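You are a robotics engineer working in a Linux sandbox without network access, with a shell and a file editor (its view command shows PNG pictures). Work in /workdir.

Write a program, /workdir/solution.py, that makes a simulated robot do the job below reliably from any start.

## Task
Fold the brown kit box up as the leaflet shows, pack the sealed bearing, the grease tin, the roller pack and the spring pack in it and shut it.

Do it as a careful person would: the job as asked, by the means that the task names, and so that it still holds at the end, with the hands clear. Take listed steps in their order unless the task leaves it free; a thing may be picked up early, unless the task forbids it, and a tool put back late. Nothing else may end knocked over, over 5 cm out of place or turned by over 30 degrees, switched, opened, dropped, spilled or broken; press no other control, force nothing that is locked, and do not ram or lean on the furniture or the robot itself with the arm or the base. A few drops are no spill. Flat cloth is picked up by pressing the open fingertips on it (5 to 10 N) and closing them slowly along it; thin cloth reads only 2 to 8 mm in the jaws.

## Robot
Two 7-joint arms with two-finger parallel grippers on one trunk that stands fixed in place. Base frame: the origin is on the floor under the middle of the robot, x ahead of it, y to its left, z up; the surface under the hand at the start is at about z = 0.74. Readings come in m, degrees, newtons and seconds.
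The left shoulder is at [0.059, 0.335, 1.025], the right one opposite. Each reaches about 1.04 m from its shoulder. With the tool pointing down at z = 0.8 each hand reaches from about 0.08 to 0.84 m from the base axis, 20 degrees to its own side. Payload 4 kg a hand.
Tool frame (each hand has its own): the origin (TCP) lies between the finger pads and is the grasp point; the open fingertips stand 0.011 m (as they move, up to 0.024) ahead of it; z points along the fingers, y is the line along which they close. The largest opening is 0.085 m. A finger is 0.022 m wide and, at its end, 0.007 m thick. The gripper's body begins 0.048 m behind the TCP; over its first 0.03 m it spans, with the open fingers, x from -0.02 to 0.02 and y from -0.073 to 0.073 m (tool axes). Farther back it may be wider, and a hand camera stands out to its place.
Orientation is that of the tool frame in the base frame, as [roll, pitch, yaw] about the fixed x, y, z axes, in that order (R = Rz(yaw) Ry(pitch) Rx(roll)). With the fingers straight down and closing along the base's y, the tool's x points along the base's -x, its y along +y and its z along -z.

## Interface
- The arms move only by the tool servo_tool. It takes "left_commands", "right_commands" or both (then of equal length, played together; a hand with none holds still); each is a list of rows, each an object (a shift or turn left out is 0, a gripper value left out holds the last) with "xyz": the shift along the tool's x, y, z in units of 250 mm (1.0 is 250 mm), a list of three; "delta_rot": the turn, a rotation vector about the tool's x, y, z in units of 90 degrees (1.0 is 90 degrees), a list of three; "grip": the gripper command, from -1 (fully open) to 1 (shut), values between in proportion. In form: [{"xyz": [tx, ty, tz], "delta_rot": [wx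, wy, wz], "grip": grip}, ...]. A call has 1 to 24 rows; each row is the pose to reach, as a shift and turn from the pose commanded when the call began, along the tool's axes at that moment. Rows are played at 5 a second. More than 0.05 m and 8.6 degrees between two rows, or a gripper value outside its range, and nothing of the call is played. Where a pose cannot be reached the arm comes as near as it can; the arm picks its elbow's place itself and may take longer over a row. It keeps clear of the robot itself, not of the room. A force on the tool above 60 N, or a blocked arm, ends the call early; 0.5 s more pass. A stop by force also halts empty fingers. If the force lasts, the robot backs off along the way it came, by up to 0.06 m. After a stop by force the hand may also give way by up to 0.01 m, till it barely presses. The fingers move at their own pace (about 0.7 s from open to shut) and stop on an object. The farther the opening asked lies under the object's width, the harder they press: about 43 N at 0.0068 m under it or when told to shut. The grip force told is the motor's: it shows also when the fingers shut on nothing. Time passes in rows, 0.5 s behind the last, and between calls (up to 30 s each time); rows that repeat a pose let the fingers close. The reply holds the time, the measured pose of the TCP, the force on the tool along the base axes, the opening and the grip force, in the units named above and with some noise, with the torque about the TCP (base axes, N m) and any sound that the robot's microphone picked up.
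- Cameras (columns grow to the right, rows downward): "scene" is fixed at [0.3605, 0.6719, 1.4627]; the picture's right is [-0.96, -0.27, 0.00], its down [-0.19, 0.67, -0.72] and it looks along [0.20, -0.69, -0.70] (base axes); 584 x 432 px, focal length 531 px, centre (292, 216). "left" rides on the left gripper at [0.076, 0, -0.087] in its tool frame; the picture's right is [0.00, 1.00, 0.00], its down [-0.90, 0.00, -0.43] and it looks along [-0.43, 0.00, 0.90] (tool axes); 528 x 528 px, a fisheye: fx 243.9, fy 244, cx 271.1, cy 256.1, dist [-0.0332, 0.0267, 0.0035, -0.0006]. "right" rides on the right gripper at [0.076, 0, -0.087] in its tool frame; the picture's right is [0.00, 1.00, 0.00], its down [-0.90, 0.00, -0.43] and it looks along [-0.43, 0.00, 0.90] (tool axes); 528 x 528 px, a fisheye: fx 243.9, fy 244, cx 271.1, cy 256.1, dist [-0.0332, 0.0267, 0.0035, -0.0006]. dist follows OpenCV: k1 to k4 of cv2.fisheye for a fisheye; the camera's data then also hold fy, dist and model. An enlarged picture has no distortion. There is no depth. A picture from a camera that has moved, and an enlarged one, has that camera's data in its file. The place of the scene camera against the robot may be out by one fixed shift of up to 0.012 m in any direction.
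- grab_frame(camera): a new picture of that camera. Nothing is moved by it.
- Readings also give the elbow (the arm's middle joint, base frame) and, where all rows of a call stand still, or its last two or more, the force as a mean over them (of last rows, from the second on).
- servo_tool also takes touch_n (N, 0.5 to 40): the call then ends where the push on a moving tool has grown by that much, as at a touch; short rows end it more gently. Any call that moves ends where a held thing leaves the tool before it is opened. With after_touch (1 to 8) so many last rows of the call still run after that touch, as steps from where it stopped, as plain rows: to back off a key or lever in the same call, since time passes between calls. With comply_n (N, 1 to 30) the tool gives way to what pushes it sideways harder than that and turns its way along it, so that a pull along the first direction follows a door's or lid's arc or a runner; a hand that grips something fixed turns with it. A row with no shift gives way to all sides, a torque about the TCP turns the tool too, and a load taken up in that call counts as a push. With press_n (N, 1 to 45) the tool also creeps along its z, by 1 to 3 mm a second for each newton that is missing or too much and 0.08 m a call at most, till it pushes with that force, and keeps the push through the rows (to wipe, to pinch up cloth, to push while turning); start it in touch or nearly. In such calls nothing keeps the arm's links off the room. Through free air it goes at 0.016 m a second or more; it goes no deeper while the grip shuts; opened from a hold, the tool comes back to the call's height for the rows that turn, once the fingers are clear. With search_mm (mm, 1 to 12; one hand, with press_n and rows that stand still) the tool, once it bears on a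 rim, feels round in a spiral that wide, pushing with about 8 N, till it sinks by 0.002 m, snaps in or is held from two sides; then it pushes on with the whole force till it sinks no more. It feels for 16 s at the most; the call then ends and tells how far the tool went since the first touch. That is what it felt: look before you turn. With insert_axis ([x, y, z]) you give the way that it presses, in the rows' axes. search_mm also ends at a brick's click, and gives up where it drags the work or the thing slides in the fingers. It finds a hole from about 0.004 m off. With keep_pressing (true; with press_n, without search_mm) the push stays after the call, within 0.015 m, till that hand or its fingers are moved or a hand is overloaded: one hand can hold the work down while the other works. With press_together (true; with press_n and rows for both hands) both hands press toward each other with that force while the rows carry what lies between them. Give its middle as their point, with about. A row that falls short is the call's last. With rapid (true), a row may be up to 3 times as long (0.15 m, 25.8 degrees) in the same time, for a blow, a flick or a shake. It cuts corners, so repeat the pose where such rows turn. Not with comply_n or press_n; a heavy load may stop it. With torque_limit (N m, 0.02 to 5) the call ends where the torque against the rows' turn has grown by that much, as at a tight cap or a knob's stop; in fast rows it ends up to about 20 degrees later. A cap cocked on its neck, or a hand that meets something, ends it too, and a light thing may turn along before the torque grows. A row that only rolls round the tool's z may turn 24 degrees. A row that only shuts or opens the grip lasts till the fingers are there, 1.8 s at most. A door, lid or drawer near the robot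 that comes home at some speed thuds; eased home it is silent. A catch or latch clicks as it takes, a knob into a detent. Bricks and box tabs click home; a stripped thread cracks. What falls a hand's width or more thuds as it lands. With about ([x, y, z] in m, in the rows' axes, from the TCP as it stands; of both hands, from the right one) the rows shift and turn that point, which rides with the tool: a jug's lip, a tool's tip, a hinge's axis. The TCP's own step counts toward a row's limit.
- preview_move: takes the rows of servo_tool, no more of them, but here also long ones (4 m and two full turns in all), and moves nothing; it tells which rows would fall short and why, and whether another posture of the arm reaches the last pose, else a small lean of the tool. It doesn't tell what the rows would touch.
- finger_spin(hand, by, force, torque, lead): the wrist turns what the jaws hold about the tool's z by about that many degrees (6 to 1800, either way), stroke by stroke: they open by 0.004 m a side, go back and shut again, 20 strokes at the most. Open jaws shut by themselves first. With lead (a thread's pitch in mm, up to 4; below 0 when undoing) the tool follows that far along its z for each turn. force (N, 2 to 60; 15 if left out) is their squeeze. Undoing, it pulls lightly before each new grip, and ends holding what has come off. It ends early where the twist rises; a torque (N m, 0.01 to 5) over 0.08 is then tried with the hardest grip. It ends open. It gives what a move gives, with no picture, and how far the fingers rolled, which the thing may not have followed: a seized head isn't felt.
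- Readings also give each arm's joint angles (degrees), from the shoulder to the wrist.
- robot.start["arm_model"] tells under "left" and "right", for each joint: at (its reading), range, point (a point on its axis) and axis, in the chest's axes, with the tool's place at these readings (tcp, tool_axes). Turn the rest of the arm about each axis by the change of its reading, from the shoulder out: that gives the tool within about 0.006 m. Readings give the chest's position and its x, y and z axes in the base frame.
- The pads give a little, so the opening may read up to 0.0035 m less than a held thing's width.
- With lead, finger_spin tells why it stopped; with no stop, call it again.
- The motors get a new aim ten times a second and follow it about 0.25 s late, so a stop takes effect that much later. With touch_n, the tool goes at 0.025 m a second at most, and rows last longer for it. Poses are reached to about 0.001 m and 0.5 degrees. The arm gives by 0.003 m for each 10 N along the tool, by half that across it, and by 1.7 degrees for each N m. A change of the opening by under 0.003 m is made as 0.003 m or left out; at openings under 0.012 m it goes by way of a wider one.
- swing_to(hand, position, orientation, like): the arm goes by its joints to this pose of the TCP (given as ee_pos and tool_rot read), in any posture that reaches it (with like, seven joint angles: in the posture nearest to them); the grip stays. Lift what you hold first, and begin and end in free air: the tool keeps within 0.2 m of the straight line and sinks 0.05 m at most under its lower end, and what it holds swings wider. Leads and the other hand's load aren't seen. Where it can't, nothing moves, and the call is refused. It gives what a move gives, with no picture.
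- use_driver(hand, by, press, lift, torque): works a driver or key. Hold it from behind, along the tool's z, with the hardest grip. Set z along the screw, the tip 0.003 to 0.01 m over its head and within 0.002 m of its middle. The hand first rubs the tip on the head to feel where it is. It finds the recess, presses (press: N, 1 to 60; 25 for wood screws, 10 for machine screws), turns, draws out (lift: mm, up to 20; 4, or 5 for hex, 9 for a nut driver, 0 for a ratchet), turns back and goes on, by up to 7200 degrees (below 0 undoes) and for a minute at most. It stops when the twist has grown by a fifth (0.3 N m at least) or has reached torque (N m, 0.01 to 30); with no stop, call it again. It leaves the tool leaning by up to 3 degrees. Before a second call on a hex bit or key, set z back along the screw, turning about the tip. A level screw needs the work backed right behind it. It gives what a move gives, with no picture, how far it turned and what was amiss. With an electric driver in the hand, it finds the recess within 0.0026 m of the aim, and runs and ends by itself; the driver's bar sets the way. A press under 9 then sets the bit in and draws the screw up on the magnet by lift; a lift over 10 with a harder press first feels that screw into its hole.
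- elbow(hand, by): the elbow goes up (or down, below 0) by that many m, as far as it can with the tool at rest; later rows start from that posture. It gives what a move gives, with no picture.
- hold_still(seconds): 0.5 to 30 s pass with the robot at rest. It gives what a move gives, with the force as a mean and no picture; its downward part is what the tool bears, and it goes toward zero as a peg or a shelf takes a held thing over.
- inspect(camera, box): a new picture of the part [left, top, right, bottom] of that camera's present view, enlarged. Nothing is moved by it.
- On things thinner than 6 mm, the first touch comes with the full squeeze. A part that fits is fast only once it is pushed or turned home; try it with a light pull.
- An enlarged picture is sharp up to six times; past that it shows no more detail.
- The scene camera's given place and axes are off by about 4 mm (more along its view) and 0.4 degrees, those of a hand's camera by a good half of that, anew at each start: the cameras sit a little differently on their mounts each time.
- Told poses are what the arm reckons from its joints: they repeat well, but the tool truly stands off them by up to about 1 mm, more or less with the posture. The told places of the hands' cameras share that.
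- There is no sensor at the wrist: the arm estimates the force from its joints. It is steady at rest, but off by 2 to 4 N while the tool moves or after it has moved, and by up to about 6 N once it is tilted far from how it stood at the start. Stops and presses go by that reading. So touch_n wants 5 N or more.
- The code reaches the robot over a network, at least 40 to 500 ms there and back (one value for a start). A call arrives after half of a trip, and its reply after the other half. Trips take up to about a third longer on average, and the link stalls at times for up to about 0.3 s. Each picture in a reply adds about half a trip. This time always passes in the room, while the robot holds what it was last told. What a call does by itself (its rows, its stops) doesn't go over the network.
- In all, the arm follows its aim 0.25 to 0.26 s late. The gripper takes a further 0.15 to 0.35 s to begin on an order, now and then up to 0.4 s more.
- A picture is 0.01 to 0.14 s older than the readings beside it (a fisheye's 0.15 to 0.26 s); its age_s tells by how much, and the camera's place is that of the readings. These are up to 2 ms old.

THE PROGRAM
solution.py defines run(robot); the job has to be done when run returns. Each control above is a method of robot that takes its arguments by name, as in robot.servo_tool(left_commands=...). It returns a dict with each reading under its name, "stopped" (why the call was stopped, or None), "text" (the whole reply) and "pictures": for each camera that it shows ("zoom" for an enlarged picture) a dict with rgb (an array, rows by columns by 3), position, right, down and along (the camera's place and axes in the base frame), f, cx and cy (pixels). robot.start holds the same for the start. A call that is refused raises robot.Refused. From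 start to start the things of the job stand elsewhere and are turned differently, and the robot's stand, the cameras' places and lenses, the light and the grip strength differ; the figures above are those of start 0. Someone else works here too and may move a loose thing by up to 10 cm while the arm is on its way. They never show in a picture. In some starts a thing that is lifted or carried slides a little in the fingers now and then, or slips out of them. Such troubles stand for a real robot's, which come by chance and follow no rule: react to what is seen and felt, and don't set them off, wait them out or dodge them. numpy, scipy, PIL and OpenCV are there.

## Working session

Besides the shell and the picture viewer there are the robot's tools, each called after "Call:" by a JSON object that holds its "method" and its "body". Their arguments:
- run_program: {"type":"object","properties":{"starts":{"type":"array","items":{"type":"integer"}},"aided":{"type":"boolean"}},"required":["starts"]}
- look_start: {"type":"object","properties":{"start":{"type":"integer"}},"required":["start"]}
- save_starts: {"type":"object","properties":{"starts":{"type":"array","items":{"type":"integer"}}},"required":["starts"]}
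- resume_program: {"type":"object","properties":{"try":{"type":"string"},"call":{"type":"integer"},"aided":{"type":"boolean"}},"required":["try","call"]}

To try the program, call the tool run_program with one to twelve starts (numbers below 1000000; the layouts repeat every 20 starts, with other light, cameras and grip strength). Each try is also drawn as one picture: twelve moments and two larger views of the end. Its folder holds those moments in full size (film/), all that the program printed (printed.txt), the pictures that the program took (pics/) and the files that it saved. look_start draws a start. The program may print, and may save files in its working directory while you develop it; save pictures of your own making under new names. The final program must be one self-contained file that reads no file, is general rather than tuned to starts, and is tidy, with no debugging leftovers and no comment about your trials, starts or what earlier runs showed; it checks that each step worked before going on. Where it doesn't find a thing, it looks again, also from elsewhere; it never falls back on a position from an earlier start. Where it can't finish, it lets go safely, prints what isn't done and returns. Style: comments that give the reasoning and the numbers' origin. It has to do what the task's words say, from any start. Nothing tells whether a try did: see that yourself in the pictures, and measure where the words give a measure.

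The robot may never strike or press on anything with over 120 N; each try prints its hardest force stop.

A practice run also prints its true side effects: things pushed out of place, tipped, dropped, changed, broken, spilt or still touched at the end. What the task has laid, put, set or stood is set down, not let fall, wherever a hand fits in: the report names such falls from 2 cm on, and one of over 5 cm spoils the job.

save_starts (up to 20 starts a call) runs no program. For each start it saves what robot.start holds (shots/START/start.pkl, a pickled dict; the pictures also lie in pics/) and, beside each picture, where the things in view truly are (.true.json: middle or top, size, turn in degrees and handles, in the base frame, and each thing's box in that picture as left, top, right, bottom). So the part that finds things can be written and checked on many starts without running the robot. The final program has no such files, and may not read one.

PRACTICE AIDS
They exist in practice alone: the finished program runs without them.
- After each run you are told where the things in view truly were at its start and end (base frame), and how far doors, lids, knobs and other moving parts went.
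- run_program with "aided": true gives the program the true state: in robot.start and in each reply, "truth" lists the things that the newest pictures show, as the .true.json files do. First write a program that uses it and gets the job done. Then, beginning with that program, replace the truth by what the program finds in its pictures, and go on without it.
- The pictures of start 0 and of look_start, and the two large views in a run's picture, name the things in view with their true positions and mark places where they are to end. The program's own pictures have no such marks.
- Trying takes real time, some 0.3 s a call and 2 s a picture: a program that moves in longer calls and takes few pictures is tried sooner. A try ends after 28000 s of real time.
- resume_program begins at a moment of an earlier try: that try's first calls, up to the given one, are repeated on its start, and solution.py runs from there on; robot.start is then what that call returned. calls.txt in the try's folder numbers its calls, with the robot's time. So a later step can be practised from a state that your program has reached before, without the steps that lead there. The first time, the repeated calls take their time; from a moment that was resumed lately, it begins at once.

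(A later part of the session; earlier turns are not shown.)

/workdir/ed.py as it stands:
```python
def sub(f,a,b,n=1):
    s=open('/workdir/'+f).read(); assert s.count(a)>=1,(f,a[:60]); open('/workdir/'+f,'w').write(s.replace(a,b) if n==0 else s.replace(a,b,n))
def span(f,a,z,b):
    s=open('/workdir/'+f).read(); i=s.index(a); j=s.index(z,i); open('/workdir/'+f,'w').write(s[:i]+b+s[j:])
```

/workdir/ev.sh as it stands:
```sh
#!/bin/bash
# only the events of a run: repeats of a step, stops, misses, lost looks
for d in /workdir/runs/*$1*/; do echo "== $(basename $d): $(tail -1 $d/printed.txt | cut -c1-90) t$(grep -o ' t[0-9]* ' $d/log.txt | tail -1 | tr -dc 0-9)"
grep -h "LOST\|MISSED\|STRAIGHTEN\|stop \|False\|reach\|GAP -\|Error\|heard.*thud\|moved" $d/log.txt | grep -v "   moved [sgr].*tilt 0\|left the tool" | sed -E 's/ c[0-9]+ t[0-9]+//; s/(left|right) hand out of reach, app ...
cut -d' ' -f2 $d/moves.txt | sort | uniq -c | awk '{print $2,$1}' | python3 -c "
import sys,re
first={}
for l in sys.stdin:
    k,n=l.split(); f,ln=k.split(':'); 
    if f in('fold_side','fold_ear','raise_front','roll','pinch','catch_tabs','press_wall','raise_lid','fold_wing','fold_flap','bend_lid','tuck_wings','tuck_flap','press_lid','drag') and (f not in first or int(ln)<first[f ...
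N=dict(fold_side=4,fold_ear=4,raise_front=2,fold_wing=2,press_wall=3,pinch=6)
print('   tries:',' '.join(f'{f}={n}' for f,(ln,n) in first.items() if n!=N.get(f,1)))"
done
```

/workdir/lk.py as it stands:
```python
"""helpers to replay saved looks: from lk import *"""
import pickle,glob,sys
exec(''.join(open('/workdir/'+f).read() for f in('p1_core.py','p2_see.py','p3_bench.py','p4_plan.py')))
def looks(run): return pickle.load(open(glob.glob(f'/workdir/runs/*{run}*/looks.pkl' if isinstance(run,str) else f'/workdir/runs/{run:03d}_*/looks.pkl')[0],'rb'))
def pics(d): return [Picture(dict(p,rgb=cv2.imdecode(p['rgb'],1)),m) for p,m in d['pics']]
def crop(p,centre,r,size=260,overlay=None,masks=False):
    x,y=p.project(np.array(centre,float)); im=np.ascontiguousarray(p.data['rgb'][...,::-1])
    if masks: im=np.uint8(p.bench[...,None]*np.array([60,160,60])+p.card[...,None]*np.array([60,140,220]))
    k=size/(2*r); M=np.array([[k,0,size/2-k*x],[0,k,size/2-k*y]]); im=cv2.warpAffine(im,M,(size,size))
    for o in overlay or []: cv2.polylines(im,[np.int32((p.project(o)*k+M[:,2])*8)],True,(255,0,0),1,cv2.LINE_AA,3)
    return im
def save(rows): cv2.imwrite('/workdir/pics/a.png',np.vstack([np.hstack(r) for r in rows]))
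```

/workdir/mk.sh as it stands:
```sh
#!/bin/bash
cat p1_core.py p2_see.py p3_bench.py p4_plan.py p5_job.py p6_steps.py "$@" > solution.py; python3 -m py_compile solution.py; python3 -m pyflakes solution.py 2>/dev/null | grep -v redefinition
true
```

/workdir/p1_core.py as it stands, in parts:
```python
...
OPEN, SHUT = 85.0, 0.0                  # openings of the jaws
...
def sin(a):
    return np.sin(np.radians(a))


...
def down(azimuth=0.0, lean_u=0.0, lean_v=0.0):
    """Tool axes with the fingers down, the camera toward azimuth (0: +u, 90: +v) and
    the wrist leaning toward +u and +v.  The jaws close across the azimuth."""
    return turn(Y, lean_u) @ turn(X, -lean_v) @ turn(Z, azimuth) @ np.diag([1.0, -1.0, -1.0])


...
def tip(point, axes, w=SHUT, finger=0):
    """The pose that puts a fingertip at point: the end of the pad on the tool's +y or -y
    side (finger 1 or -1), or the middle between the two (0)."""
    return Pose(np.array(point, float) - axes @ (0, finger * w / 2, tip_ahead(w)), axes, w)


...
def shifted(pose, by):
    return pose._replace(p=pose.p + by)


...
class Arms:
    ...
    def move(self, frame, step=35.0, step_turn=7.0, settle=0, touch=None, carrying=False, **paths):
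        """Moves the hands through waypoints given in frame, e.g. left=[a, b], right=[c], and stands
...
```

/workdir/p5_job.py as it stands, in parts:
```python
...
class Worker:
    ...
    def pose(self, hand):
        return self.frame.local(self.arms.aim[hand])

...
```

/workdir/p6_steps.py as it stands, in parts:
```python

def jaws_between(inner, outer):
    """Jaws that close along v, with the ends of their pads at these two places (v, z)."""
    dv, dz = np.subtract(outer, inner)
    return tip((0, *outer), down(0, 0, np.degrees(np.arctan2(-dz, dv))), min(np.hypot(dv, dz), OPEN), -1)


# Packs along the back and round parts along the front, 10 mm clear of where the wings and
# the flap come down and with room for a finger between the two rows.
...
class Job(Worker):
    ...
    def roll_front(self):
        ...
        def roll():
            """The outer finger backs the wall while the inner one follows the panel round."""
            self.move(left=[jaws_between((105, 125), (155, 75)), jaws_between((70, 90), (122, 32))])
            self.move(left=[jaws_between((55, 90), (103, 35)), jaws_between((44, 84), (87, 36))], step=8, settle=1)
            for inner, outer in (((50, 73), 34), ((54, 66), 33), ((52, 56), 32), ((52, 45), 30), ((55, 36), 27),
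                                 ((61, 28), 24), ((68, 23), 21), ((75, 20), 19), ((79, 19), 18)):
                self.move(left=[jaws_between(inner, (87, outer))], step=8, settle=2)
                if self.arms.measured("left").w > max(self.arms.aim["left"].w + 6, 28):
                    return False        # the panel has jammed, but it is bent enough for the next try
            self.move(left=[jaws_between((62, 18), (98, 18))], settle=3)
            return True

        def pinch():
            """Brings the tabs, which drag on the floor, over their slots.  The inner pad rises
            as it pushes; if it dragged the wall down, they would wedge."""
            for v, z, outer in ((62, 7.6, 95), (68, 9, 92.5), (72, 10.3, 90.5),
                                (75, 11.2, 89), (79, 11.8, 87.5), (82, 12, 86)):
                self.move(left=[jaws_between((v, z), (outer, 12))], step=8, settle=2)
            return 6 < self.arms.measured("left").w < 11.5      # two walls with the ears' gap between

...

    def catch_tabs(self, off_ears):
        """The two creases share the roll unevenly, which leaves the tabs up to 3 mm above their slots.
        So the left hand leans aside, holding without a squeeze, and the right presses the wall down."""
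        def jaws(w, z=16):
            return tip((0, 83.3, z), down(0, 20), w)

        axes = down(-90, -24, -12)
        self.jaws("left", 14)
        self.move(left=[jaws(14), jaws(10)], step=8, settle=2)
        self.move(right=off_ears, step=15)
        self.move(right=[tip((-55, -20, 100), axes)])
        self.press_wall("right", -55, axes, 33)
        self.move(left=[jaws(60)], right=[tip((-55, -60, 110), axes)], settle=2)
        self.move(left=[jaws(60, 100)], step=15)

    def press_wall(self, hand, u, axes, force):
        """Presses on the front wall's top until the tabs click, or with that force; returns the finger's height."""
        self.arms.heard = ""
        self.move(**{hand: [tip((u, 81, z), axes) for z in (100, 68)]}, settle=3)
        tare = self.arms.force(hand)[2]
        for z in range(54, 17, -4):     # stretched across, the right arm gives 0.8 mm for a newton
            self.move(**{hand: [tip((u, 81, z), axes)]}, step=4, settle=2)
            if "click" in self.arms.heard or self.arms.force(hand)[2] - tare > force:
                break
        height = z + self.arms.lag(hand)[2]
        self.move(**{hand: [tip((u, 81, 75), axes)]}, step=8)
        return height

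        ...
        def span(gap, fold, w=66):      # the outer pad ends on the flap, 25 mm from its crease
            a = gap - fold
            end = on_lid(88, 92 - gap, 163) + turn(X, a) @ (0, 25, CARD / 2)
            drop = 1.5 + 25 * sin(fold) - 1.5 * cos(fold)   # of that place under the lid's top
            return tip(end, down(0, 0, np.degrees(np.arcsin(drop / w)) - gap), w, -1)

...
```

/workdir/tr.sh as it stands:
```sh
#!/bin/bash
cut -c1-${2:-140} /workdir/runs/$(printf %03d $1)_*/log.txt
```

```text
truly, at the start (base frame, m): brown kit box middle [0.484, -0.01, 0.741], turned -163.0 degrees; sealed bearing middle [0.497, 0.286, 0.749], turned 129.0 degrees; brown kit box inside top [0.484, -0.012, 0.743], turned -163.0 degrees; grease tin middle [0.735, 0.178, 0.75], turned -115.0 degrees; roller pack middle [0.653, -0.383, 0.751], turned -25.0 degrees; spring pack middle [0.449, -0.369, 0.751], turned -48.0 degrees; brown kit box right lid wing middle [0.457, -0.249, 0.741], turned to 0.0 degrees (shut 90.0, open 0.0); brown kit box lid flap middle [0.578, -0.314, 0.741], turned to 0.0 degrees (shut 90.0, open 0.0); brown kit box lid middle [0.548, -0.218, 0.741], turned to 0.0 degrees (shut 90.0, open 0.0); brown kit box left front ear middle [0.552, 0.129, 0.741], turned to -0.0 degrees (shut 90.0, open 0.0); brown kit box inner wall middle [0.434, 0.149, 0.741], turned to 0.0 degrees (shut 90.0, open 0.0); brown kit box wall top middle [0.443, 0.123, 0.741], turned to -0.0 degrees (shut 90.0, open 0.0); brown kit box front wall middle [0.451, 0.096, 0.741], turned to -0.0 degrees (shut 90.0, open 0.0); yellow lead middle [0.572, -0.452, 0.743]; yellow plug middle [0.419, -0.452, 0.747], turned -90.0 degrees; brown kit box right back ear middle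 [0.415, -0.147, 0.741], turned to 0.0 degrees (shut 90.0, open 0.0)
truly, at the end (base frame, m): brown kit box inside top [0.478, -0.004, 0.743], turned -170.0 degrees; brown kit box wall top middle [0.463, 0.08, 0.79], turned to 92.4 degrees (shut 90.0, open 0.0); brown kit box front wall middle [0.463, 0.083, 0.766], turned to 89.4 degrees (shut 90.0, open 0.0); brown kit box lid flap middle [0.465, 0.073, 0.767], turned to 89.6 degrees (shut 90.0, open 0.0); brown kit box inner wall middle [0.464, 0.076, 0.766], turned to 86.7 degrees (shut 90.0, open 0.0); brown kit box lid middle [0.478, -0.007, 0.789], turned to 90.7 degrees (shut 90.0, open 0.0); brown kit box right lid wing middle [0.401, -0.017, 0.77], turned to 87.8 degrees (shut 90.0, open 0.0); brown kit box right side middle [0.397, -0.016, 0.766], turned to 89.4 degrees (shut 90.0, open 0.0); brown kit box back wall middle [0.492, -0.087, 0.766], turned to 90.5 degrees (shut 90.0, open 0.0); brown kit box left lid wing middle [0.554, 0.009, 0.77], turned to 87.8 degrees (shut 90.0, open 0.0); brown kit box left side middle [0.558, 0.012, 0.766], turned to 89.4 degrees (shut 90.0, open 0.0); yellow plug middle [0.419, -0.452, 0.747], turned -90.0 degrees; yellow plug middle [0.419, -0.498, 0.747], turned -90.0 degrees; yellow lead middle [0.572, -0.452, 0.743]; yellow plug middle [0.419, -0.544, 0.747], turned -90.0 degrees; yellow lead middle [0.572, -0.498, 0.743]
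truly, parts that move: brown kit box right lid wing turns from 90 (shut) to 0 (open) degrees: 0 at the start, 0 to 101.7 on the way, 87.8 at the end; brown kit box lid flap turns from 90 (shut) to 0 (open) degrees: 0 at the start, 0 to 104.3 on the way, 89.6 at the end; brown kit box lid turns from 90 (shut) to 0 (open) degrees: 0 at the start, -1.3 to 90.7 on the way, 90.7 at the end; brown kit box left front ear turns from 90 (shut) to 0 (open) degrees: -0 at the start, -0.1 to 172 on the way, 89.6 at the end; brown kit box inner wall turns from 90 (shut) to 0 (open) degrees: 0 at the start, 0 to 104.8 on the way, 86.7 at the end; brown kit box wall top turns from 90 (shut) to 0 (open) degrees: -0 at the start, -0 to 98.8 on the way, 92.4 at the end; brown kit box front wall turns from 90 (shut) to 0 (open) degrees: -0 at the start, -0 to 98.2 on the way, 89.4 at the end; brown kit box right back ear turns from 90 (shut) to 0 (open) degrees: 0 at the start, 0 to 171.1 on the way, 95.1 at the end
The box is folded, packed and shut.
```

```bash
cd /workdir; ./ev.sh 086_ 130 6
```

```text
== 086_start105: The box is folded, packed and shut. t1064
   moved brown kit box [0.583, 0.026, 0.741] -> [0.551, 0.044, 0.742] tilt 0
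   stop carry:1155 stopped in row 2 (right hand): the force on the tool changed by as muc
   carry p [ 433. -374.   27.] -> [517.   9.   0.] False
   tries: fold_side=5
== 086_start200: The box is folded, packed and shut. t1287
   moved brown kit box [0.553, 0.05, 0.741] -> [0.532, 0.057, 0.742] tilt 0
   stop carry:1155 stopped in row 2 (left hand): the force on the tool changed by as much
   carry p [503.  28. -36.] -> [499.  20.   0.] False
   stop carry:1155 stopped in row 2 (left hand): the force on the tool changed by as much
   carry p [503.  28. -36.] -> [499.  20.   0.] False
   stop carry:1155 stopped in row 2 (left hand): the force on the tool changed by as much
   tries: drag=2
== 086_start201: The box is folded, packed and shut. t1230
   moved brown kit box [0.585, -0.049, 0.741] -> [0.527, 0.005, 0.741] tilt 0
   carry r [657. 218.   0.] -> [560.  12.  -3.] False
   tries: catch_tabs=2 fold_side=5 pinch=12 press_wall=4 roll=2
== 086_start202: The box is folded, packed and shut. t1318
   moved brown kit box [0.443, 0.017, 0.742] -> [0.456, 0.017, 0.742] tilt 0
   tries: catch_tabs=3 fold_side=5 pinch=18 press_wall=5 roll=3
== 086_start203: Not done: the inner wall is not rolled in t770
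   moved brown kit box [0.568, 0.016, 0.741] -> [0.549, 0.044, 0.742] tilt 0
   tries: catch_tabs=4 pinch=24 press_wall=4 roll=4
== 086_start204: The box is folded, packed and shut. t1193
   moved brown kit box [0.534, 0.189, 0.741] -> [0.512, 0.13, 0.741] tilt 0
   tries: 
== 086_start206: The box is folded, packed and shut. t1088
   moved brown kit box [0.527, 0.156, 0.741] -> [0.515, 0.136, 0.742] tilt 0
   tries: drag=2
== 086_start207: The box is folded, packed and shut. t1021
   moved brown kit box [0.458, 0.094, 0.741] -> [0.469, 0.176, 0.742] tilt 0
   tries: 
== 086_start208: The box is folded, packed and shut. t1002
   moved brown kit box [0.587, 0.17, 0.741] -> [0.546, 0.104, 0.742] tilt 0
   tries: 
== 086_start209: The box is folded, packed and shut. t965
   moved brown kit box [0.439, 0.064, 0.741] -> [0.438, 0.092, 0.742] tilt 0
   tries: 
== 086_start210: The box is folded, packed and shut. t971
   tries: 
== 086_start211: The box is folded, packed and shut. t1102
   moved brown kit box [0.484, -0.01, 0.741] -> [0.477, 0.005, 0.742] tilt 0
   tries: 
```

```bash
cd /workdir; for s in 203 202 201 204; do echo == $s; grep "^#.* T=" runs/086_start$s/log.txt | cut -d' ' -f1,2,5- | cut -c1-100 | sed -n 3,7p; done; grep "pinch:\|catch_tabs\|press_wall" runs/086_start203/moves.txt | sed -E 's/q\[[^]]*\]//g; s/:1[0-9]*//' | cut -c1-120 | head -24
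```

```text
== 203
#16 c238 (551,43,-1) err(0.6,-0.2,0.1) F=51/49 T=42/50 I=25/16 
#17 c282 (552,46,-1) err(0.5,1.7,-0.1) F=54/49 T=88/44 I=-7/55 Fs=90/68 Ns=90/68 Nf=100/87 
== 202
#15 c225 (443,13,9) err(0.1,0.8,-0.3) F=53/50 T=42/49 I=25/19 
#16 c268 (443,14,9) err(0.7,1.0,-0.4) F=52/50 T=88/44 I=-6/57 Fs=90/68 Ff=90/87 Ns=90/70 Nf=96/87 
#18 c350 (443,17,8) err(0.3,0.4,-0.0) F=91/90 T=88/80 I=99/99 Fs=90/89 Ns=90/89 
#19 c361 (444,17,8) err(0.6,0.4,-0.1) T=90/89 I=90/90 
#25 c443 (455,20,7) err(0.8,0.7,-0.6) T=90/84 I=90/95 B=31 L=-1/-1 Nw=49/48 
== 201
#17 c253 (527,3,-3) err(-1.3,-0.6,-0.1) F=50/50 T=42/50 I=24/13 
#18 c297 (526,2,-3) err(-0.7,-0.9,-0.1) F=49/50 T=88/44 I=-3/56 Fs=90/69 Ff=95/87 Ns=90/68 Nf=94/87 
#19 c337 (526,0,-3) err(-1.5,-0.6,-0.0) F=91/90 T=88/80 I=100/99 Fs=90/89 Ns=90/89 
#20 c349 (526,1,-3) err(-1.2,-0.4,-0.0) T=90/90 I=90/89 
#25 c421 (525,-6,-3) err(-0.5,-0.5,0.1) T=90/85 I=90/94 B=29 L=2/1 Nw=48/47 
== 204
#16 c243 (512,127,0) err(-0.7,-1.0,-0.2) F=48/50 T=42/51 I=31/17 Nf=93/90 
#17 c283 (512,128,-0) err(-0.9,0.8,-0.3) F=94/90 T=88/80 I=101/99 Fs=90/89 Ns=90/89 
#18 c295 (512,128,-0) err(-0.7,1.1,-0.2) T=90/90 I=90/89 
#23 c367 (511,128,-1) err(-0.2,0.3,-0.8) T=90/86 I=90/93 B=26 L=5/-0 Nw=46/47 
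#25 c397 (510,128,-2) err(-0.3,1.1,-1.2) T=90/90 I=90/89 
c258 pinch l p[ 0 78 10] lag[-0.5 -0.4  0.2] F[-1 -1  0] w34.0  
c259 pinch l p[ 1 80 11] lag[ 0.6 -0.2  0.2] F[-1 -1  0] w26.8  
c260 pinch l p[ 0 81 12] lag[ 0.3 -0.1  1. ] F[ 2 -2  1] w20.4  
c261 pinch l p[ 0 82 12] lag[-0.   0.3  0.6] F[-1 -1  2] w16.8  
c262 pinch l p[ 1 84 12] lag[0.6 0.7 0.4] F[0 2 0] w9.2  
c263 pinch l p[ 0 84 12] lag[ 0.2 -0.2  0.2] F[0 2 0] w9.2  
c264 catch_tabs l p[ 0 83 12] lag[ 0.4 -1.2  0.2] F[ 0 -3  0] w14.8  
c265 catch_tabs l p[ 0 83 16] lag[0.3 0.2 0.4] F[-2  2  3] w13.6  
c266 catch_tabs r p[  1 -84  71] lag[ 0.5 -0.2  0.7] F[-1 -2 -1] w85.0  
c267 catch_tabs r p[-55 -20 100] lag[ 0.3 -0.5  0.4] F[ 1 -1  1] w0.0  
c268 press_wall r p[-55  80  68] lag[-0.1 -0.7  0.1] F[0 0 0] w0.0  
c269 press_wall r p[-55  81  55] lag[ 0.2 -0.4  1.1] F[-1  0  3] w0.0  
c270 press_wall r p[-55  81  54] lag[ 0.1 -0.4  4.3] F[-2 -2  8] w0.0  
c271 press_wall r p[-55  81  54] lag[ 0.1 -0.1  8. ] F[-4 -5 14] w0.0  
c272 press_wall r p[-55  81  54] lag[ 0.2  0.  11.8] F[-6 -5 20] w0.0  
c273 press_wall r p[-55  82  54] lag[ 0.3  0.3 15.5] F[-8 -7 26] w0.0  
c274 press_wall r p[-54  82  54] lag[ 0.4  0.8 19.4] F[-9 -9 30] w0.0  
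c275 press_wall r p[-54  83  54] lag[ 0.5  1.1 23.3] F[-10 -10  36] w0.0  
c276 press_wall r p[-55  80  75] lag[ 0.1 -1.   0.1] F[-1 -1  0] w0.0  
c277 catch_tabs l p[ 1 84 16] lag[ 0.7  0.2 -0. ] F[ 0 -1  1] w60.0  r p[-55 -61 110] lag[ 0.3 -1.3 -0. ] F[ 0 -1  1] w0
c278 catch_tabs l p[  0  83 101] lag[ 0.1 -0.2  0.7] F[-2  0 -1] w60.0  
c303 pinch l p[ 0 78 10] lag[ 0.1 -0.4  0.5] F[-1  0  2] w33.2  
c304 pinch l p[ 0 80 10] lag[-0.5 -0.2 -0.3] F[ 0 -1  0] w24.8  
c305 pinch l p[ 0 81 11] lag[ 0.1 -0.2 -0.5] F[-1 -1 -2] w18.8  
```

```bash
cd /workdir; python3 - <<'E'
from ed import *
span('p6_steps.py','def jaws_between(inner, outer):','# Packs along','''def jaws_between(inner, outer, lean=0.0):
    """Jaws that close along v, with the lowest corners of their pads at these two places (v, z)."""
    dv, dz = np.subtract(outer, inner)
    return tip((0, outer[0], outer[1] + 11 * sin(lean)), down(0, lean, np.degrees(np.arctan2(-dz, dv))),
               min(np.hypot(dv, dz), OPEN), -1)


''')
sub('p6_steps.py','''            self.move(left=[jaws_between((62, 18), (98, 18))], settle=3)
''','''            self.move(left=[jaws_between((62, 18), (98, 18))], settle=3)
            self.move(left=[jaws_between((62, 18), (98, 18), 20)])     # makes room for the right hand
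''')
sub('p6_steps.py','jaws_between((v, z), (outer, 12))','jaws_between((v, z), (outer, 12), 20)')
span('p6_steps.py','    def catch_tabs(self, off_ears):','    def press_wall(','''    def catch_tabs(self, off_ears):
        """The two creases share the roll unevenly, which leaves the tabs up to 3 mm above their slots.
        So the jaws ease to the wall's own thickness, and the right hand presses it down between them."""
        axes = down(-90, -24, -12)
        self.move(right=off_ears, step=15)
        self.move(right=[tip((-55, -20, 100), axes)])
        self.jaws("left", 9.5)
        self.press_wall("right", -55, axes, 33)
        self.move(left=[jaws_between((53, 12), (113, 12), 20)], right=[tip((-55, -60, 110), axes)], settle=2)
        self.move(left=[shifted(self.pose("left"), 90 * Z)], step=15)

''')
E
python3 mkres.py 086_start203 16 'self.look()
_ct=Job.catch_tabs
def ct(s,*a): _TRACE.extend(["front wall","wall top","inner wall","far side"]); _show("pinched"); _ct(s,*a)
Job.catch_tabs=ct
self.roll_front()
self.look(*front)'
```

```text
resume at call 238
```

Call:
{"method": "resume_program", "body": {"try": "086_start203", "call": 238, "aided": true}}

```text
start 203: the program ran to its end; ended at 514 s after 55 calls; force stops 0; side effects: none; picture: runs/087_start203/film.png
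truly, at the start (base frame, m): brown kit box middle [0.568, 0.016, 0.741], turned 152.0 degrees; sealed bearing middle [0.702, 0.244, 0.749], turned 133.0 degrees; brown kit box inside top [0.567, 0.014, 0.743], turned 152.0 degrees; grease tin middle [0.433, 0.254, 0.75], turned -131.0 degrees; roller pack middle [0.466, -0.343, 0.751], turned -97.0 degrees; spring pack middle [0.612, -0.391, 0.751], turned 43.0 degrees; brown kit box right front ear middle [0.527, 0.165, 0.741], turned to -0.0 degrees (shut 90.0, open 0.0); brown kit box right side middle [0.474, 0.066, 0.741], turned to 0.0 degrees (shut 90.0, open 0.0); brown kit box front wall middle [0.62, 0.114, 0.741], turned to -0.0 degrees (shut 90.0, open 0.0); brown kit box wall top middle [0.633, 0.139, 0.741], turned to -0.0 degrees (shut 90.0, open 0.0); brown kit box inner wall middle [0.646, 0.163, 0.741], turned to 0.0 degrees (shut 90.0, open 0.0); brown kit box left lid wing middle [0.549, -0.224, 0.741], turned to 0.0 degrees (shut 90.0, open 0.0); brown kit box lid middle [0.466, -0.176, 0.741], turned to 0.0 degrees (shut 90.0, open 0.0); brown kit box lid flap middle [0.418, -0.266, 0.741], turned to 0.0 degrees (shut 90.0, open 0.0); brown kit box right lid wing middle [0.38, -0.134, 0.741], turned to 0.0 degrees (shut 90.0, open 0.0); brown kit box back wall middle [0.516, -0.082, 0.741], turned to -0.0 degrees (shut 90.0, open 0.0)
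truly, at the end (base frame, m): brown kit box middle [0.551, 0.044, 0.741], turned 179.0 degrees; sealed bearing middle [0.702, 0.244, 0.749], turned 133.0 degrees; brown kit box inside top [0.551, 0.042, 0.743], turned 179.0 degrees; grease tin middle [0.433, 0.254, 0.75], turned -131.0 degrees; roller pack middle [0.464, -0.396, 0.751], turned -97.0 degrees; spring pack middle [0.612, -0.391, 0.751], turned 43.0 degrees; brown kit box wall top middle [0.552, 0.127, 0.791], turned to 81.3 degrees (shut 90.0, open 0.0); brown kit box right front ear middle [0.499, 0.128, 0.767], turned to 89.6 degrees (shut 90.0, open 0.0); brown kit box front wall middle [0.552, 0.131, 0.766], turned to 89.5 degrees (shut 90.0, open 0.0); brown kit box inner wall middle [0.552, 0.124, 0.767], turned to 97.7 degrees (shut 90.0, open 0.0); brown kit box right back ear middle [0.495, -0.039, 0.767], turned to 88.3 degrees (shut 90.0, open 0.0); brown kit box right lid wing middle [0.452, -0.175, 0.742], turned to 0.0 degrees (shut 90.0, open 0.0); brown kit box right side middle [0.469, 0.045, 0.766], turned to 88.8 degrees (shut 90.0, open 0.0); brown kit box left side middle [0.633, 0.043, 0.766], turned to 88.8 degrees (shut 90.0, open 0.0); brown kit box back wall middle [0.55, -0.067, 0.741], turned to 0.0 degrees (shut 90.0, open 0.0); brown kit box lid middle [0.548, -0.173, 0.741], turned to -0.0 degrees (shut 90.0, open 0.0)
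truly, parts that move: brown kit box right front ear turns from 90 (shut) to 0 (open) degrees: -0 at the start, -0 to 172 on the way, 89.6 at the end; brown kit box right side turns from 90 (shut) to 0 (open) degrees: 0 at the start, 0 to 134 on the way, 88.8 at the end; brown kit box front wall turns from 90 (shut) to 0 (open) degrees: -0 at the start, -0 to 98.3 on the way, 89.5 at the end; brown kit box wall top turns from 90 (shut) to 0 (open) degrees: -0 at the start, -0 to 98.5 on the way, 81.3 at the end; brown kit box inner wall turns from 90 (shut) to 0 (open) degrees: 0 at the start, 0 to 103.1 on the way, 97.7 at the end; brown kit box left lid wing turns from 90 (shut) to 0 (open) degrees: 0 at the start, 0 to 0 on the way, 0 at the end; brown kit box lid turns from 90 (shut) to 0 (open) degrees: 0 at the start, -0.1 to 0 on the way, -0 at the end; brown kit box lid flap turns from 90 (shut) to 0 (open) degrees: 0 at the start, 0 to 0 on the way, 0 at the end
The box is folded, packed and shut.
```

```bash
cd /workdir && ./tr.sh 87 110; grep "pinch:\|catch_tabs.* l p" runs/087*/moves.txt | sed -E 's/q\[[^]]*\]//g' | cut -c1-100
```

```text
  T start (-0.6,0.2,-0.1)  l[-1  0  1] r[ 1 -2  0]
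#0 c6 t442 _resumed/look (551,43,-1) err(0.8,-0.5,0.1) F=51/49 T=42/50 I=25/16 Fs=68/68 Ff=92/89 Ns=69/68 Nf=1
  T pinched (0.2,2.5,-0.4) F=90 T=77 I=103 Fs=90 l[-1  1  0] r[-1 -2  5]
  T 0 (0.2,1.5,-0.4) F=90 T=77 I=103 Fs=89 l[-2  0  0] r[-1 -2  5]
  T 1 (0.2,1.5,-0.4) F=90 T=77 I=103 Fs=89 l[-2 -1  0] r[-1 -1 -1]
  T 0 (0.2,1.5,-0.1) F=90 T=78 I=101 Fs=89 l[-2 -2  1] r[ 0 -2  1]
  T 0 (0.2,1.5,-0.1) F=90 T=79 I=100 Fs=89 l[-2 -1  1] r[-2 -3  7]
    press_wall:1458 heard: click, click
  T 0 (0.2,2.5,-0.1) F=90 T=82 I=99 Fs=89 l[-1  0  1] r[-2 -4 11]
  T 0 (0.2,1.5,-0.1) F=90 T=82 I=99 Fs=89 l[-1 -2  1] r[ 0 -3  0]
  T 0 (0.2,1.5,-0.1) F=90 T=81 I=98 Fs=89 l[-1 -1  0] r[ 0 -1  1]
#1 c55 t514 _resumed/look (551,44,-1) err(-0.2,0.1,0.0) F=92/90 T=88/81 I=90/98 Fs=90/89 Fb=95/89 Ns=90/89 
c27 pinch:1425 l p[-1 79 15] lag[-0.2  0.3  0.9] F[ 0 -1  3] w34.0  
c28 pinch:1425 l p[-1 80 14] lag[-0.2 -0.  -0. ] F[-1 -3  1] w26.8  
c29 pinch:1425 l p[-1 80 15] lag[-0.5 -1.   0.4] F[-2 -3  2] w22.0  
c30 pinch:1425 l p[ 0 82 16] lag[-0.2  0.4  0.3] F[ 0 -3  0] w16.4  
c31 pinch:1425 l p[ 0 85 16] lag[0.4 1.9 0.4] F[0 3 2] w9.2  
c32 pinch:1425 l p[ 0 85 16] lag[0.1 1.  0.4] F[-1  1  0] w9.6  
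c39 catch_tabs:1447 l p[ 0 85 16] lag[0.1 0.8 0.5] F[-2 -1  1] w10.4  
c49 catch_tabs:1449 l p[ 0 84 16] lag[-0.4  0.6  0.7] F[-1  0  1] w60.0  r p[-55 -60 110] lag[-0.4  
c50 catch_tabs:1450 l p[  0  83 106] lag[-0.4  0.4  0.2] F[-1 -1  0] w60.0  
```

```bash
cd /workdir && python3 mkres.py 079_start106 16 'self.look()
_ct=Job.catch_tabs
def ct(s,*a): _TRACE.extend(["front wall","wall top","inner wall","far side"]); _show("pinched"); _ct(s,*a)
Job.catch_tabs=ct
self.roll_front()
self.look(*front)'
```

```text
resume at call 236
```

Call:
{"method": "resume_program", "body": {"try": "078_start106", "call": 239, "aided": true}}

```text
start 106: the program ran to its end; ended at 656 s after 65 calls; force stops 0; side effects: none; picture: runs/088_start106/film.png
truly, at the start (base frame, m): brown kit box middle [0.527, 0.156, 0.741], turned 164.0 degrees; sealed bearing middle [0.448, 0.379, 0.749], turned 118.0 degrees; brown kit box inside top [0.526, 0.154, 0.743], turned 164.0 degrees; grease tin middle [0.733, 0.276, 0.75], turned -156.0 degrees; roller pack middle [0.476, -0.294, 0.751], turned 5.0 degrees; spring pack middle [0.422, -0.21, 0.751], turned -53.0 degrees; brown kit box inner wall middle [0.573, 0.316, 0.741], turned to 0.0 degrees (shut 90.0, open 0.0); brown kit box wall top middle [0.565, 0.289, 0.741], turned to -0.0 degrees (shut 90.0, open 0.0); brown kit box front wall middle [0.557, 0.263, 0.741], turned to -0.0 degrees (shut 90.0, open 0.0); brown kit box left front ear middle [0.66, 0.235, 0.741], turned to -0.0 degrees (shut 90.0, open 0.0); brown kit box right front ear middle [0.456, 0.293, 0.741], turned to -0.0 degrees (shut 90.0, open 0.0); brown kit box left side middle [0.629, 0.126, 0.741], turned to 0.0 degrees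 (shut 90.0, open 0.0); brown kit box right side middle [0.425, 0.185, 0.741], turned to 0.0 degrees (shut 90.0, open 0.0); brown kit box lid flap middle [0.439, -0.151, 0.741], turned to 0.0 degrees (shut 90.0, open 0.0); brown kit box lid middle [0.467, -0.053, 0.741], turned to 0.0 degrees (shut 90.0, open 0.0); brown kit box right lid wing middle [0.374, -0.03, 0.741], turned to 0.0 degrees (shut 90.0, open 0.0)
truly, at the end (base frame, m): brown kit box middle [0.518, 0.136, 0.741], turned 177.0 degrees; sealed bearing middle [0.448, 0.379, 0.749], turned 118.0 degrees; brown kit box inside top [0.518, 0.134, 0.743], turned 177.0 degrees; grease tin middle [0.733, 0.276, 0.75], turned -156.0 degrees; roller pack middle [0.476, -0.294, 0.751], turned 5.0 degrees; spring pack middle [0.567, -0.29, 0.751], turned -48.0 degrees; brown kit box wall top middle [0.522, 0.219, 0.791], turned to 89.9 degrees (shut 90.0, open 0.0); brown kit box right front ear middle [0.47, 0.222, 0.766], turned to 89.6 degrees (shut 90.0, open 0.0); brown kit box front wall middle [0.523, 0.222, 0.766], turned to 89.4 degrees (shut 90.0, open 0.0); brown kit box inner wall middle [0.522, 0.215, 0.766], turned to 89.2 degrees (shut 90.0, open 0.0); brown kit box right back ear middle [0.46, 0.056, 0.766], turned to 90.5 degrees (shut 90.0, open 0.0); brown kit box right lid wing middle [0.411, -0.08, 0.742], turned to 0.1 degrees (shut 90.0, open 0.0); brown kit box right side middle [0.436, 0.14, 0.766], turned to 89.3 degrees (shut 90.0, open 0.0); brown kit box left side middle [0.6, 0.131, 0.766], turned to 89.3 degrees (shut 90.0, open 0.0); brown kit box back wall middle [0.512, 0.024, 0.741], turned to -0.0 degrees (shut 90.0, open 0.0); brown kit box lid middle [0.507, -0.081,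 0.741], turned to -0.0 degrees (shut 90.0, open 0.0)
truly, parts that move: brown kit box inner wall turns from 90 (shut) to 0 (open) degrees: 0 at the start, 0 to 121.1 on the way, 89.2 at the end; brown kit box wall top turns from 90 (shut) to 0 (open) degrees: -0 at the start, -0 to 91.5 on the way, 89.9 at the end; brown kit box front wall turns from 90 (shut) to 0 (open) degrees: -0 at the start, -0 to 90.6 on the way, 89.4 at the end; brown kit box left front ear turns from 90 (shut) to 0 (open) degrees: -0 at the start, -0 to 93 on the way, 89.6 at the end; brown kit box right front ear turns from 90 (shut) to 0 (open) degrees: -0 at the start, -0 to 92.8 on the way, 89.6 at the end; brown kit box left side turns from 90 (shut) to 0 (open) degrees: 0 at the start, 0 to 92.1 on the way, 89.3 at the end; brown kit box right side turns from 90 (shut) to 0 (open) degrees: 0 at the start, 0 to 92 on the way, 89.3 at the end; brown kit box lid flap turns from 90 (shut) to 0 (open) degrees: 0 at the start, 0 to 0 on the way, 0 at the end
The box is folded, packed and shut.
```

```bash
cd /workdir && ./tr.sh 88 110; grep "pinch:\|catch_tabs.* l p" runs/088*/moves.txt | sed -E 's/q\[[^]]*\]//g' | cut -c1-100; grep -v "^   carry\|place" runs/086_start200/log.txt | grep -c . ; grep "carry\|moved [sgr]\|heard\|stop" runs/086_start200/log.txt | cut -c1-125 | tail -24
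```

```text
  T start (-0.9,-0.1,0.3)  l[ 2 -1  0] r[1 1 0]
#0 c6 t549 _resumed/look (517,135,-2) err(0.6,-0.2,-0.2) F=51/50 T=42/36 I=28/35 Fs=71/69 Ff=93/93 Ns=71/70 Nf
  T pinched (0.4,0.2,-0.6) F=90 T=59 I=120 Fs=92 l[ 1 -3  1] r[ 1 -1  8]
  T 0 (0.4,1.2,-0.6) F=90 T=59 I=120 Fs=92 l[1 0 1] r[1 1 2]
  T 1 (0.4,0.2,-0.6) F=90 T=60 I=119 Fs=92 l[ 1 -2  2] r[ 1  1 -1]
  T 0 (1.4,0.2,-0.6) F=90 T=61 I=119 Fs=88 l[ 4 -2  1] r[-3 -2  7]
  T 0 (1.4,1.2,-0.6) F=90 T=61 I=118 Fs=88 l[ 4 -1  1] r[-5 -4 12]
  T 0 (1.4,1.2,-0.6) F=90 T=63 I=117 Fs=88 l[ 4 -1  1] r[-4 -5 17]
  T 0 (1.4,1.2,-0.6) F=90 T=67 I=112 Fs=88 l[ 4 -1  1] r[-4 -6 21]
  T 0 (1.4,1.2,-0.6) F=90 T=80 I=100 Fs=89 l[4 0 1] r[-5 -8 24]
  T 0 (1.4,1.2,-0.6) F=90 T=80 I=100 Fs=89 l[4 0 1] r[-7 -9 30]
  T 0 (1.4,1.2,-0.9) F=90 T=84 I=96 Fs=89 l[5 1 1] r[ -7 -10  34]
  T 0 (1.4,2.2,-0.9) F=90 T=91 I=90 Fs=89 l[5 1 1] r[ -8 -12  38]
  T 0 (1.4,0.2,-0.6) F=90 T=92 I=89 Fs=89 l[ 2 -2  2] r[1 0 1]
  T 0 (1.4,1.2,-0.6) F=89 T=90 I=89 Fs=89 l[ 1 -2 -1] r[ 1 -1  0]
#1 c65 t654 _resumed/look (519,134,-3) err(0.5,-1.6,0.2) F=89/89 T=88/90 I=100/89 Fs=90/89 Fb=99/92 Ns=90/89 
c27 pinch:1425 l p[ 0 78 13] lag[ 0.3 -0.7 -0.4] F[ 1 -3  1] w33.7  
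c28 pinch:1425 l p[ 0 80 13] lag[ 0.4 -0.7 -0.8] F[ 3 -3  0] w24.8  
c29 pinch:1425 l p[ 0 80 15] lag[ 0.4 -0.7  0.2] F[ 2 -3 -1] w19.3  
c30 pinch:1425 l p[ 1 81 15] lag[ 0.6 -0.7 -0.2] F[ 1 -2  0] w14.4  
c31 pinch:1425 l p[ 1 83 15] lag[ 0.7 -0.3 -0.2] F[ 2 -3  0] w9.2  
c32 pinch:1425 l p[ 1 83 14] lag[ 0.7 -1.  -1.4] F[ 1 -3  1] w9.5  
c39 catch_tabs:1447 l p[ 0 84 15] lag[ 0.4 -0.5 -0.6] F[ 1 -3  1] w10.1  
c59 catch_tabs:1449 l p[ 1 83 16] lag[ 1.1  0.  -0.1] F[ 1 -2  0] w59.9  r p[-55 -60 110] lag[-0.1 -
c60 catch_tabs:1450 l p[  0  83 106] lag[ 0.3 -0.1  0.1] F[ 1 -2 -1] w59.9  
51
   carry r [547. 297.   0.] -> [584. 308.   0.] True
   moved grease tin [0.546, 0.297, 0.75] -> [0.585, 0.308, 0.75] tilt 0
    press_wall:1460 heard: click, click
   carry p [ 626. -354.   87.] -> [567.  20.   0.] True
   moved spring pack [0.629, -0.353, 0.751] -> [0.567, 0.02, 0.754] tilt 0
   carry p [ 509. -366.   86.] -> [499.  20.   0.] True
   moved roller pack [0.511, -0.364, 0.751] -> [0.5, 0.02, 0.754] tilt 0
   carry r [454. 288.   0.] -> [500.  80.   0.] True
   moved sealed bearing [0.453, 0.289, 0.749] -> [0.499, 0.081, 0.752] tilt 0
   carry r [586. 308.   0.] -> [566.  80.   0.] True
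   moved grease tin [0.585, 0.308, 0.75] -> [0.567, 0.081, 0.753] tilt 0
   stop carry:1155 stopped in row 2 (left hand): the force on the tool changed by as much
   carry p [503.  28. -36.] -> [499.  20.   0.] False
   stop carry:1155 stopped in row 2 (left hand): the force on the tool changed by as much
   carry p [503.  28. -36.] -> [499.  20.   0.] False
   stop carry:1155 stopped in row 2 (left hand): the force on the tool changed by as much
   carry p [503.  30. -36.] -> [499.  20.   0.] False
   carry p [502.  30. -36.] -> [499.  20.   0.] True
```

```bash
cd /workdir; sed -n 1,200p p3_bench.py; cat lk.py; grep -n "pack/survey" runs/086_start200/log.txt | cut -c1-60
```

```text
# ------------------------------------------------------------------ the bench and the parts

CELL = 4.0                              # of the top view, which covers all that the arms reach
CORNER = np.array([100.0, -700.0])
GRID = np.dstack([*(np.mgrid[:225, :350] * CELL + CORNER[:, None, None]), np.zeros((225, 350))])


def disc(diameter):
    n = int(diameter / CELL) // 2 * 2 + 1
    return cv2.getStructuringElement(cv2.MORPH_ELLIPSE, (n, n))


def opened(mask, diameter):
    """What is left of a top view without its parts narrower than diameter."""
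    return cv2.morphologyEx(mask.astype(np.uint8), cv2.MORPH_OPEN, disc(diameter)) > 0


def distance_from(mask):
    """Each cell's distance from a region of the top view, negative inside it."""
    def to_zero(m):
        return np.minimum(cv2.distanceTransform(m.astype(np.uint8), cv2.DIST_L2, 5), 200)
    return (to_zero(~mask) - to_zero(mask)) * CELL


def look_up(top_view, points):
    cell = np.rint((points[..., :2] - CORNER) / CELL).astype(int)
    return top_view[cell[..., 0].clip(0, GRID.shape[0] - 1), cell[..., 1].clip(0, GRID.shape[1] - 1)]


def top_view(pictures, layer):
    """The cells for which layer(picture) holds in any of the pictures."""
    return np.any([p.at(layer(p), p.project(GRID)) > 0.5 for p in pictures], 0)


def covered(outlines):
    """The cells under the given closed outlines."""
    mask = np.zeros(GRID.shape[:2], np.uint8)
    for outline in outlines:
        cv2.fillPoly(mask, [np.rint((outline[:, 1::-1] - CORNER[::-1]) / CELL).astype(np.int32)], 1)
    return mask > 0


def blobs(mask):
    count, labels = cv2.connectedComponents(mask.astype(np.uint8))
    return [GRID[labels == i][:, :2] for i in range(1, count)]


def find_blank(pictures):
    """The flat blank: the largest patch of card, lid toward either end of its long axis."""
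    patches = blobs(opened(top_view(pictures, lambda p: p.card), 40))
    near_bench = distance_from(opened(top_view(pictures, lambda p: p.bench), 30)) < 60
    if not patches:
        return None
    patch = max(patches, key=lambda cells: look_up(near_bench, cells).sum())
    axis = np.linalg.eigh(np.cov(patch.T))[1][:, 1]
    guesses = []
    for v in (axis, -axis):
        x, y = patch.mean(0) + 60 * v   # the floor's middle lies 60 mm before the blank's
        guess = dict(dict.fromkeys(CREASES, 0.0), x=x, y=y, yaw=np.degrees(np.arctan2(-v[0], v[1])))
        guesses.append(climb(lambda b: overlap(b, pictures), guess, dict(x=16, y=16, yaw=4), 3))
    return max(guesses, key=lambda b: overlap(b, pictures))


def round_colours(picture):
    """The tin is yellow, and a third of the bearing is black."""
    return (picture.blue < -0.6) | (picture.light < 0.55)


def pack_colours(picture):
    """A quarter of a pack, the rim round its label, is blue or orange."""
    return (picture.blue > 0.25) | ((picture.red > 0.45) & (picture.blue < -0.2))


# The bearing (52 x 18) and the tin (49 x 20) are handled alike, and so are the two packs.
Kind = namedtuple("Kind", "name outline height width radius colours")
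ROUND = Kind("round part", 25.3 * np.array([(cos(a), sin(a)) for a in range(0, 360, 20)]), 19, 50, 26, round_colours)
PACK = Kind("pack", np.array([(28, 18), (-28, 18), (-28, -18), (28, -18)], float), 22, 36, 33, pack_colours)
Part = namedtuple("Part", "kind x y yaw")


def part_points(part, z):
    return Frame(*part[1:]).world(with_z(part.kind.outline, z))


def on_box(picture, box):
    """The pixels that show card where the box is expected."""
    return picture.card & (cv2.dilate(picture.silhouette(faces(box)), np.ones((5, 5))) > 0)


class PartFinder:
    """Finds parts on the bench or in the box.  For each picture it keeps a layer that holds 1 for
    a foreign thing, -1 for bench or box and 0 where nothing can be told."""

    def __init__(self, pictures, box, outline):
        self.pictures, self.outline, self.layers, self.parts = pictures, outline, [], []
        raised = [face for face in faces(box) if face[:, 2].max() > 15]
        for picture in pictures:
            # The orange pack is redder than card, but for a thin line where it blurs into its label.
            bare = picture.bench | (on_box(picture, box) & (picture.red < 0.43))
            bare = cv2.morphologyEx(bare.astype(np.uint8), cv2.MORPH_OPEN, np.ones((3, 3))) > 0
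            layer = np.where(bare, -1, 1) * picture.silhouette([outline])
            if raised:                  # card that stands up may hide a part
                layer[bare & (picture.silhouette(raised) > 0)] = 0
            self.layers.append((layer * picture.open_view).astype(np.float32))

    def windows(self, part, scale=1.0):
        """For each picture, the layer round the part, and a mask: 2 on its top, 1 on its sides."""
        frame, outline = Frame(*part[1:]), part.kind.outline * scale
        corners = frame.world(np.vstack([with_z(outline, part.kind.height), with_z(outline, 0)]))
        for picture, layer in zip(self.pictures, self.layers):
            pixels = np.rint(picture.project(corners) * 8).astype(np.int32)
            left, top = np.maximum(pixels.min(0) // 8, 0)
            right, bottom = np.maximum(pixels.max(0) // 8 + 2, 0)
            window, pixels = layer[top:bottom, left:right], pixels - (8 * left, 8 * top)
            if window.size:
                mask = cv2.fillConvexPoly(np.zeros(window.shape, np.uint8), cv2.convexHull(pixels), 1, shift=3)
                yield window, cv2.fillConvexPoly(mask, pixels[:len(outline)], 2, shift=3)

    def score(self, part):
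        # Polished sides mirror the bench, so a side that looks bare does not count against.
        return sum(window[mask == 2].sum() + (window[mask == 1] > 0).sum() for window, mask in self.windows(part))

    def fit(self, guess):
        steps = dict(x=4, y=4, **({"yaw": 12} if guess.kind is PACK else {}))
        return Part(**climb(lambda option: self.score(Part(**option)), guess._asdict(), steps, 4))

    def fills(self, part):
        """Whether something covers the part's top, but for the bearing's bore."""
        top = np.concatenate([[]] + [window[mask == 2] for window, mask in self.windows(part)])
        return top.sum() > max(100, 0.55 * abs(top).sum(), 0.3 * len(top))

    def stands_alone(self, part):
        own, more = (np.concatenate([[]] + [window[mask > 0] for window, mask in self.windows(part, scale)]) > 0
                     for scale in (1, 1.5))
        return more.sum() - own.sum() < 0.4 * (len(more) - len(own))

    def coloured(self, part):
        """Whether the part shows its kind's colours, which a corner of a sign or of the leaflet lacks."""
        outlines = [part_points(part, z) for z in (0, 10, part.kind.height)]
        shown = []
        for picture in self.pictures:
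            where = np.any([picture.silhouette([outline]) for outline in outlines], 0) & picture.open_view
            shown += list(part.kind.colours(picture)[where])
        return sum(shown) > 0.08 * len(shown)

    def accept(self, part):
        """Notes the part and takes it out of the layers, where it would hide its neighbours' shape."""
        self.parts.append(part)
        for window, mask in self.windows(part, 1.08):
            window[(mask > 0) & (window > 0)] = 0

    def confirm(self, expected, within=8):
        """Accepts the parts that still lie where they are expected."""
        for guess in expected:
            part = self.fit(guess)
            if apart(part, guess) < within and self.fills(part) and self.coloured(part):
                self.accept(part)
        return self.parts

    def search(self):
        """Adds all other parts.  Their tops are about 20 mm high, so at that height they show
        in the same place from every side; leads are too thin to fill 36 mm."""
        votes = np.array([p.at(layer, p.project(GRID + 20 * Z)) for p, layer in zip(self.pictures, self.layers)])
        solid = (votes.max(0) > 0.5) & (votes.min(0) > -0.5)
        filled = cv2.filter2D(solid.astype(np.float32), -1, disc(36) / disc(36).sum())
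        for cells in blobs((filled > 0.6) & covered([self.outline])):
            # Parts that lie close together make one blob, so they are taken off it one by one.
            while 0 < len(cells) * CELL ** 2 < 12000:
                spot = cells[np.argmax(look_up(cv2.blur(filled, (5, 5)), cells))]
                guesses = [Part(ROUND, *spot, 0)] + [Part(PACK, *spot, yaw) for yaw in range(0, 180, 45)]
                part = max(filter(self.coloured, map(self.fit, guesses)), key=self.score, default=None)
                if (part and self.fills(part) and self.stands_alone(part)
                        and all(apart(part, other) > 30 for other in self.parts)):
                    self.accept(part)
                cells = cells[np.linalg.norm(cells - spot, axis=1) > 42]
        return self.parts


class Bench:
    """A top view of the bench: where it ends, and how far each cell is from what stands on it."""

    def __init__(self, pictures, box, expected):
        bare = opened(top_view(pictures, lambda p: p.bench), 8)
        hull = cv2.convexHull(np.argwhere(opened(bare, 30)).astype(np.int32))[:, 0]
        self.outline = with_z(rim(hull * CELL + CORNER, 20.0)[0], 0)
        self.inside = -distance_from(covered([self.outline]))
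        taken = (self.inside > 0) & ~bare & ~top_view(pictures, lambda p: on_box(p, box))
        taken &= distance_from(covered(faces(box))) > 10
        # Whatever is broad, or may go on out of sight, may be tall like the leaflet; leads lie flat.
        self.clear_of_tall = distance_from(opened(taken | (self.inside <= 0), 80) & (self.inside > 16))
        finder = PartFinder(pictures, box, self.outline)
        finder.confirm(expected)
        found = [part for part in finder.search() if look_up(self.clear_of_tall, np.array(part[1:3])) > 0]
        # The kit has two of each kind; anything else of their size lies farther off.
        found.sort(key=lambda part: np.hypot(part.x - box["x"], part.y - box["y"]))
        self.parts = [part for kind in (PACK, ROUND) for part in [p for p in found if p.kind is kind][:2]]
        taken &= (self.inside > 8) & (distance_from(covered([part_points(part, 0) for part in self.parts])) > 18)
        self.clear = np.minimum(distance_from(taken), self.clear_of_tall)
"""helpers to replay saved looks: from lk import *"""
import pickle,glob,sys
exec(''.join(open('/workdir/'+f).read() for f in('p1_core.py','p2_see.py','p3_bench.py','p4_plan.py')))
def looks(run): return pickle.load(open(glob.glob(f'/workdir/runs/*{run}*/looks.pkl' if isinstance(run,str) else f'/workdir/runs/{run:03d}_*/looks.pkl')[0],'rb'))
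def pics(d): return [Picture(dict(p,rgb=cv2.imdecode(p['rgb'],1)),m) for p,m in d['pics']]
def crop(p,centre,r,size=260,overlay=None,masks=False):
    x,y=p.project(np.array(centre,float)); im=np.ascontiguousarray(p.data['rgb'][...,::-1])
    if masks: im=np.uint8(p.bench[...,None]*np.array([60,160,60])+p.card[...,None]*np.array([60,140,220]))
    k=size/(2*r); M=np.array([[k,0,size/2-k*x],[0,k,size/2-k*y]]); im=cv2.warpAffine(im,M,(size,size))
    for o in overlay or []: cv2.polylines(im,[np.int32((p.project(o)*k+M[:,2])*8)],True,(255,0,0),1,cv2.LINE_AA,3)
    return im
def save(rows): cv2.imwrite('/workdir/pics/a.png',np.vstack([np.hstack(r) for r in rows]))
36:#27 c410 t882 pack/survey (533,58,0) err(-0.4,-1.0,-1.1) 
39:#28 c428 t931 pack/survey (533,58,0) err(-0.4,-0.9,-1.1) 
42:#29 c446 t980 pack/survey (533,58,0) err(-0.4,-1.2,-1.1) 
45:#30 c462 t1020 pack/survey (533,58,0) err(-0.4,-1.0,-1.1)
48:#31 c478 t1058 pack/survey (533,58,0) err(-0.4,-0.9,-1.1)
51:#32 c491 t1087 pack/survey (533,58,0) err(-0.4,-1.0,-0.5)
54:#33 c504 t1117 pack/survey (533,58,0) err(-0.4,-1.0,-0.5)
57:#34 c517 t1146 pack/survey (533,58,0) err(-0.5,-1.2,-0.5)
59:#35 c533 t1184 pack/survey (533,58,0) err(-0.3,-0.9,-0.5)
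```

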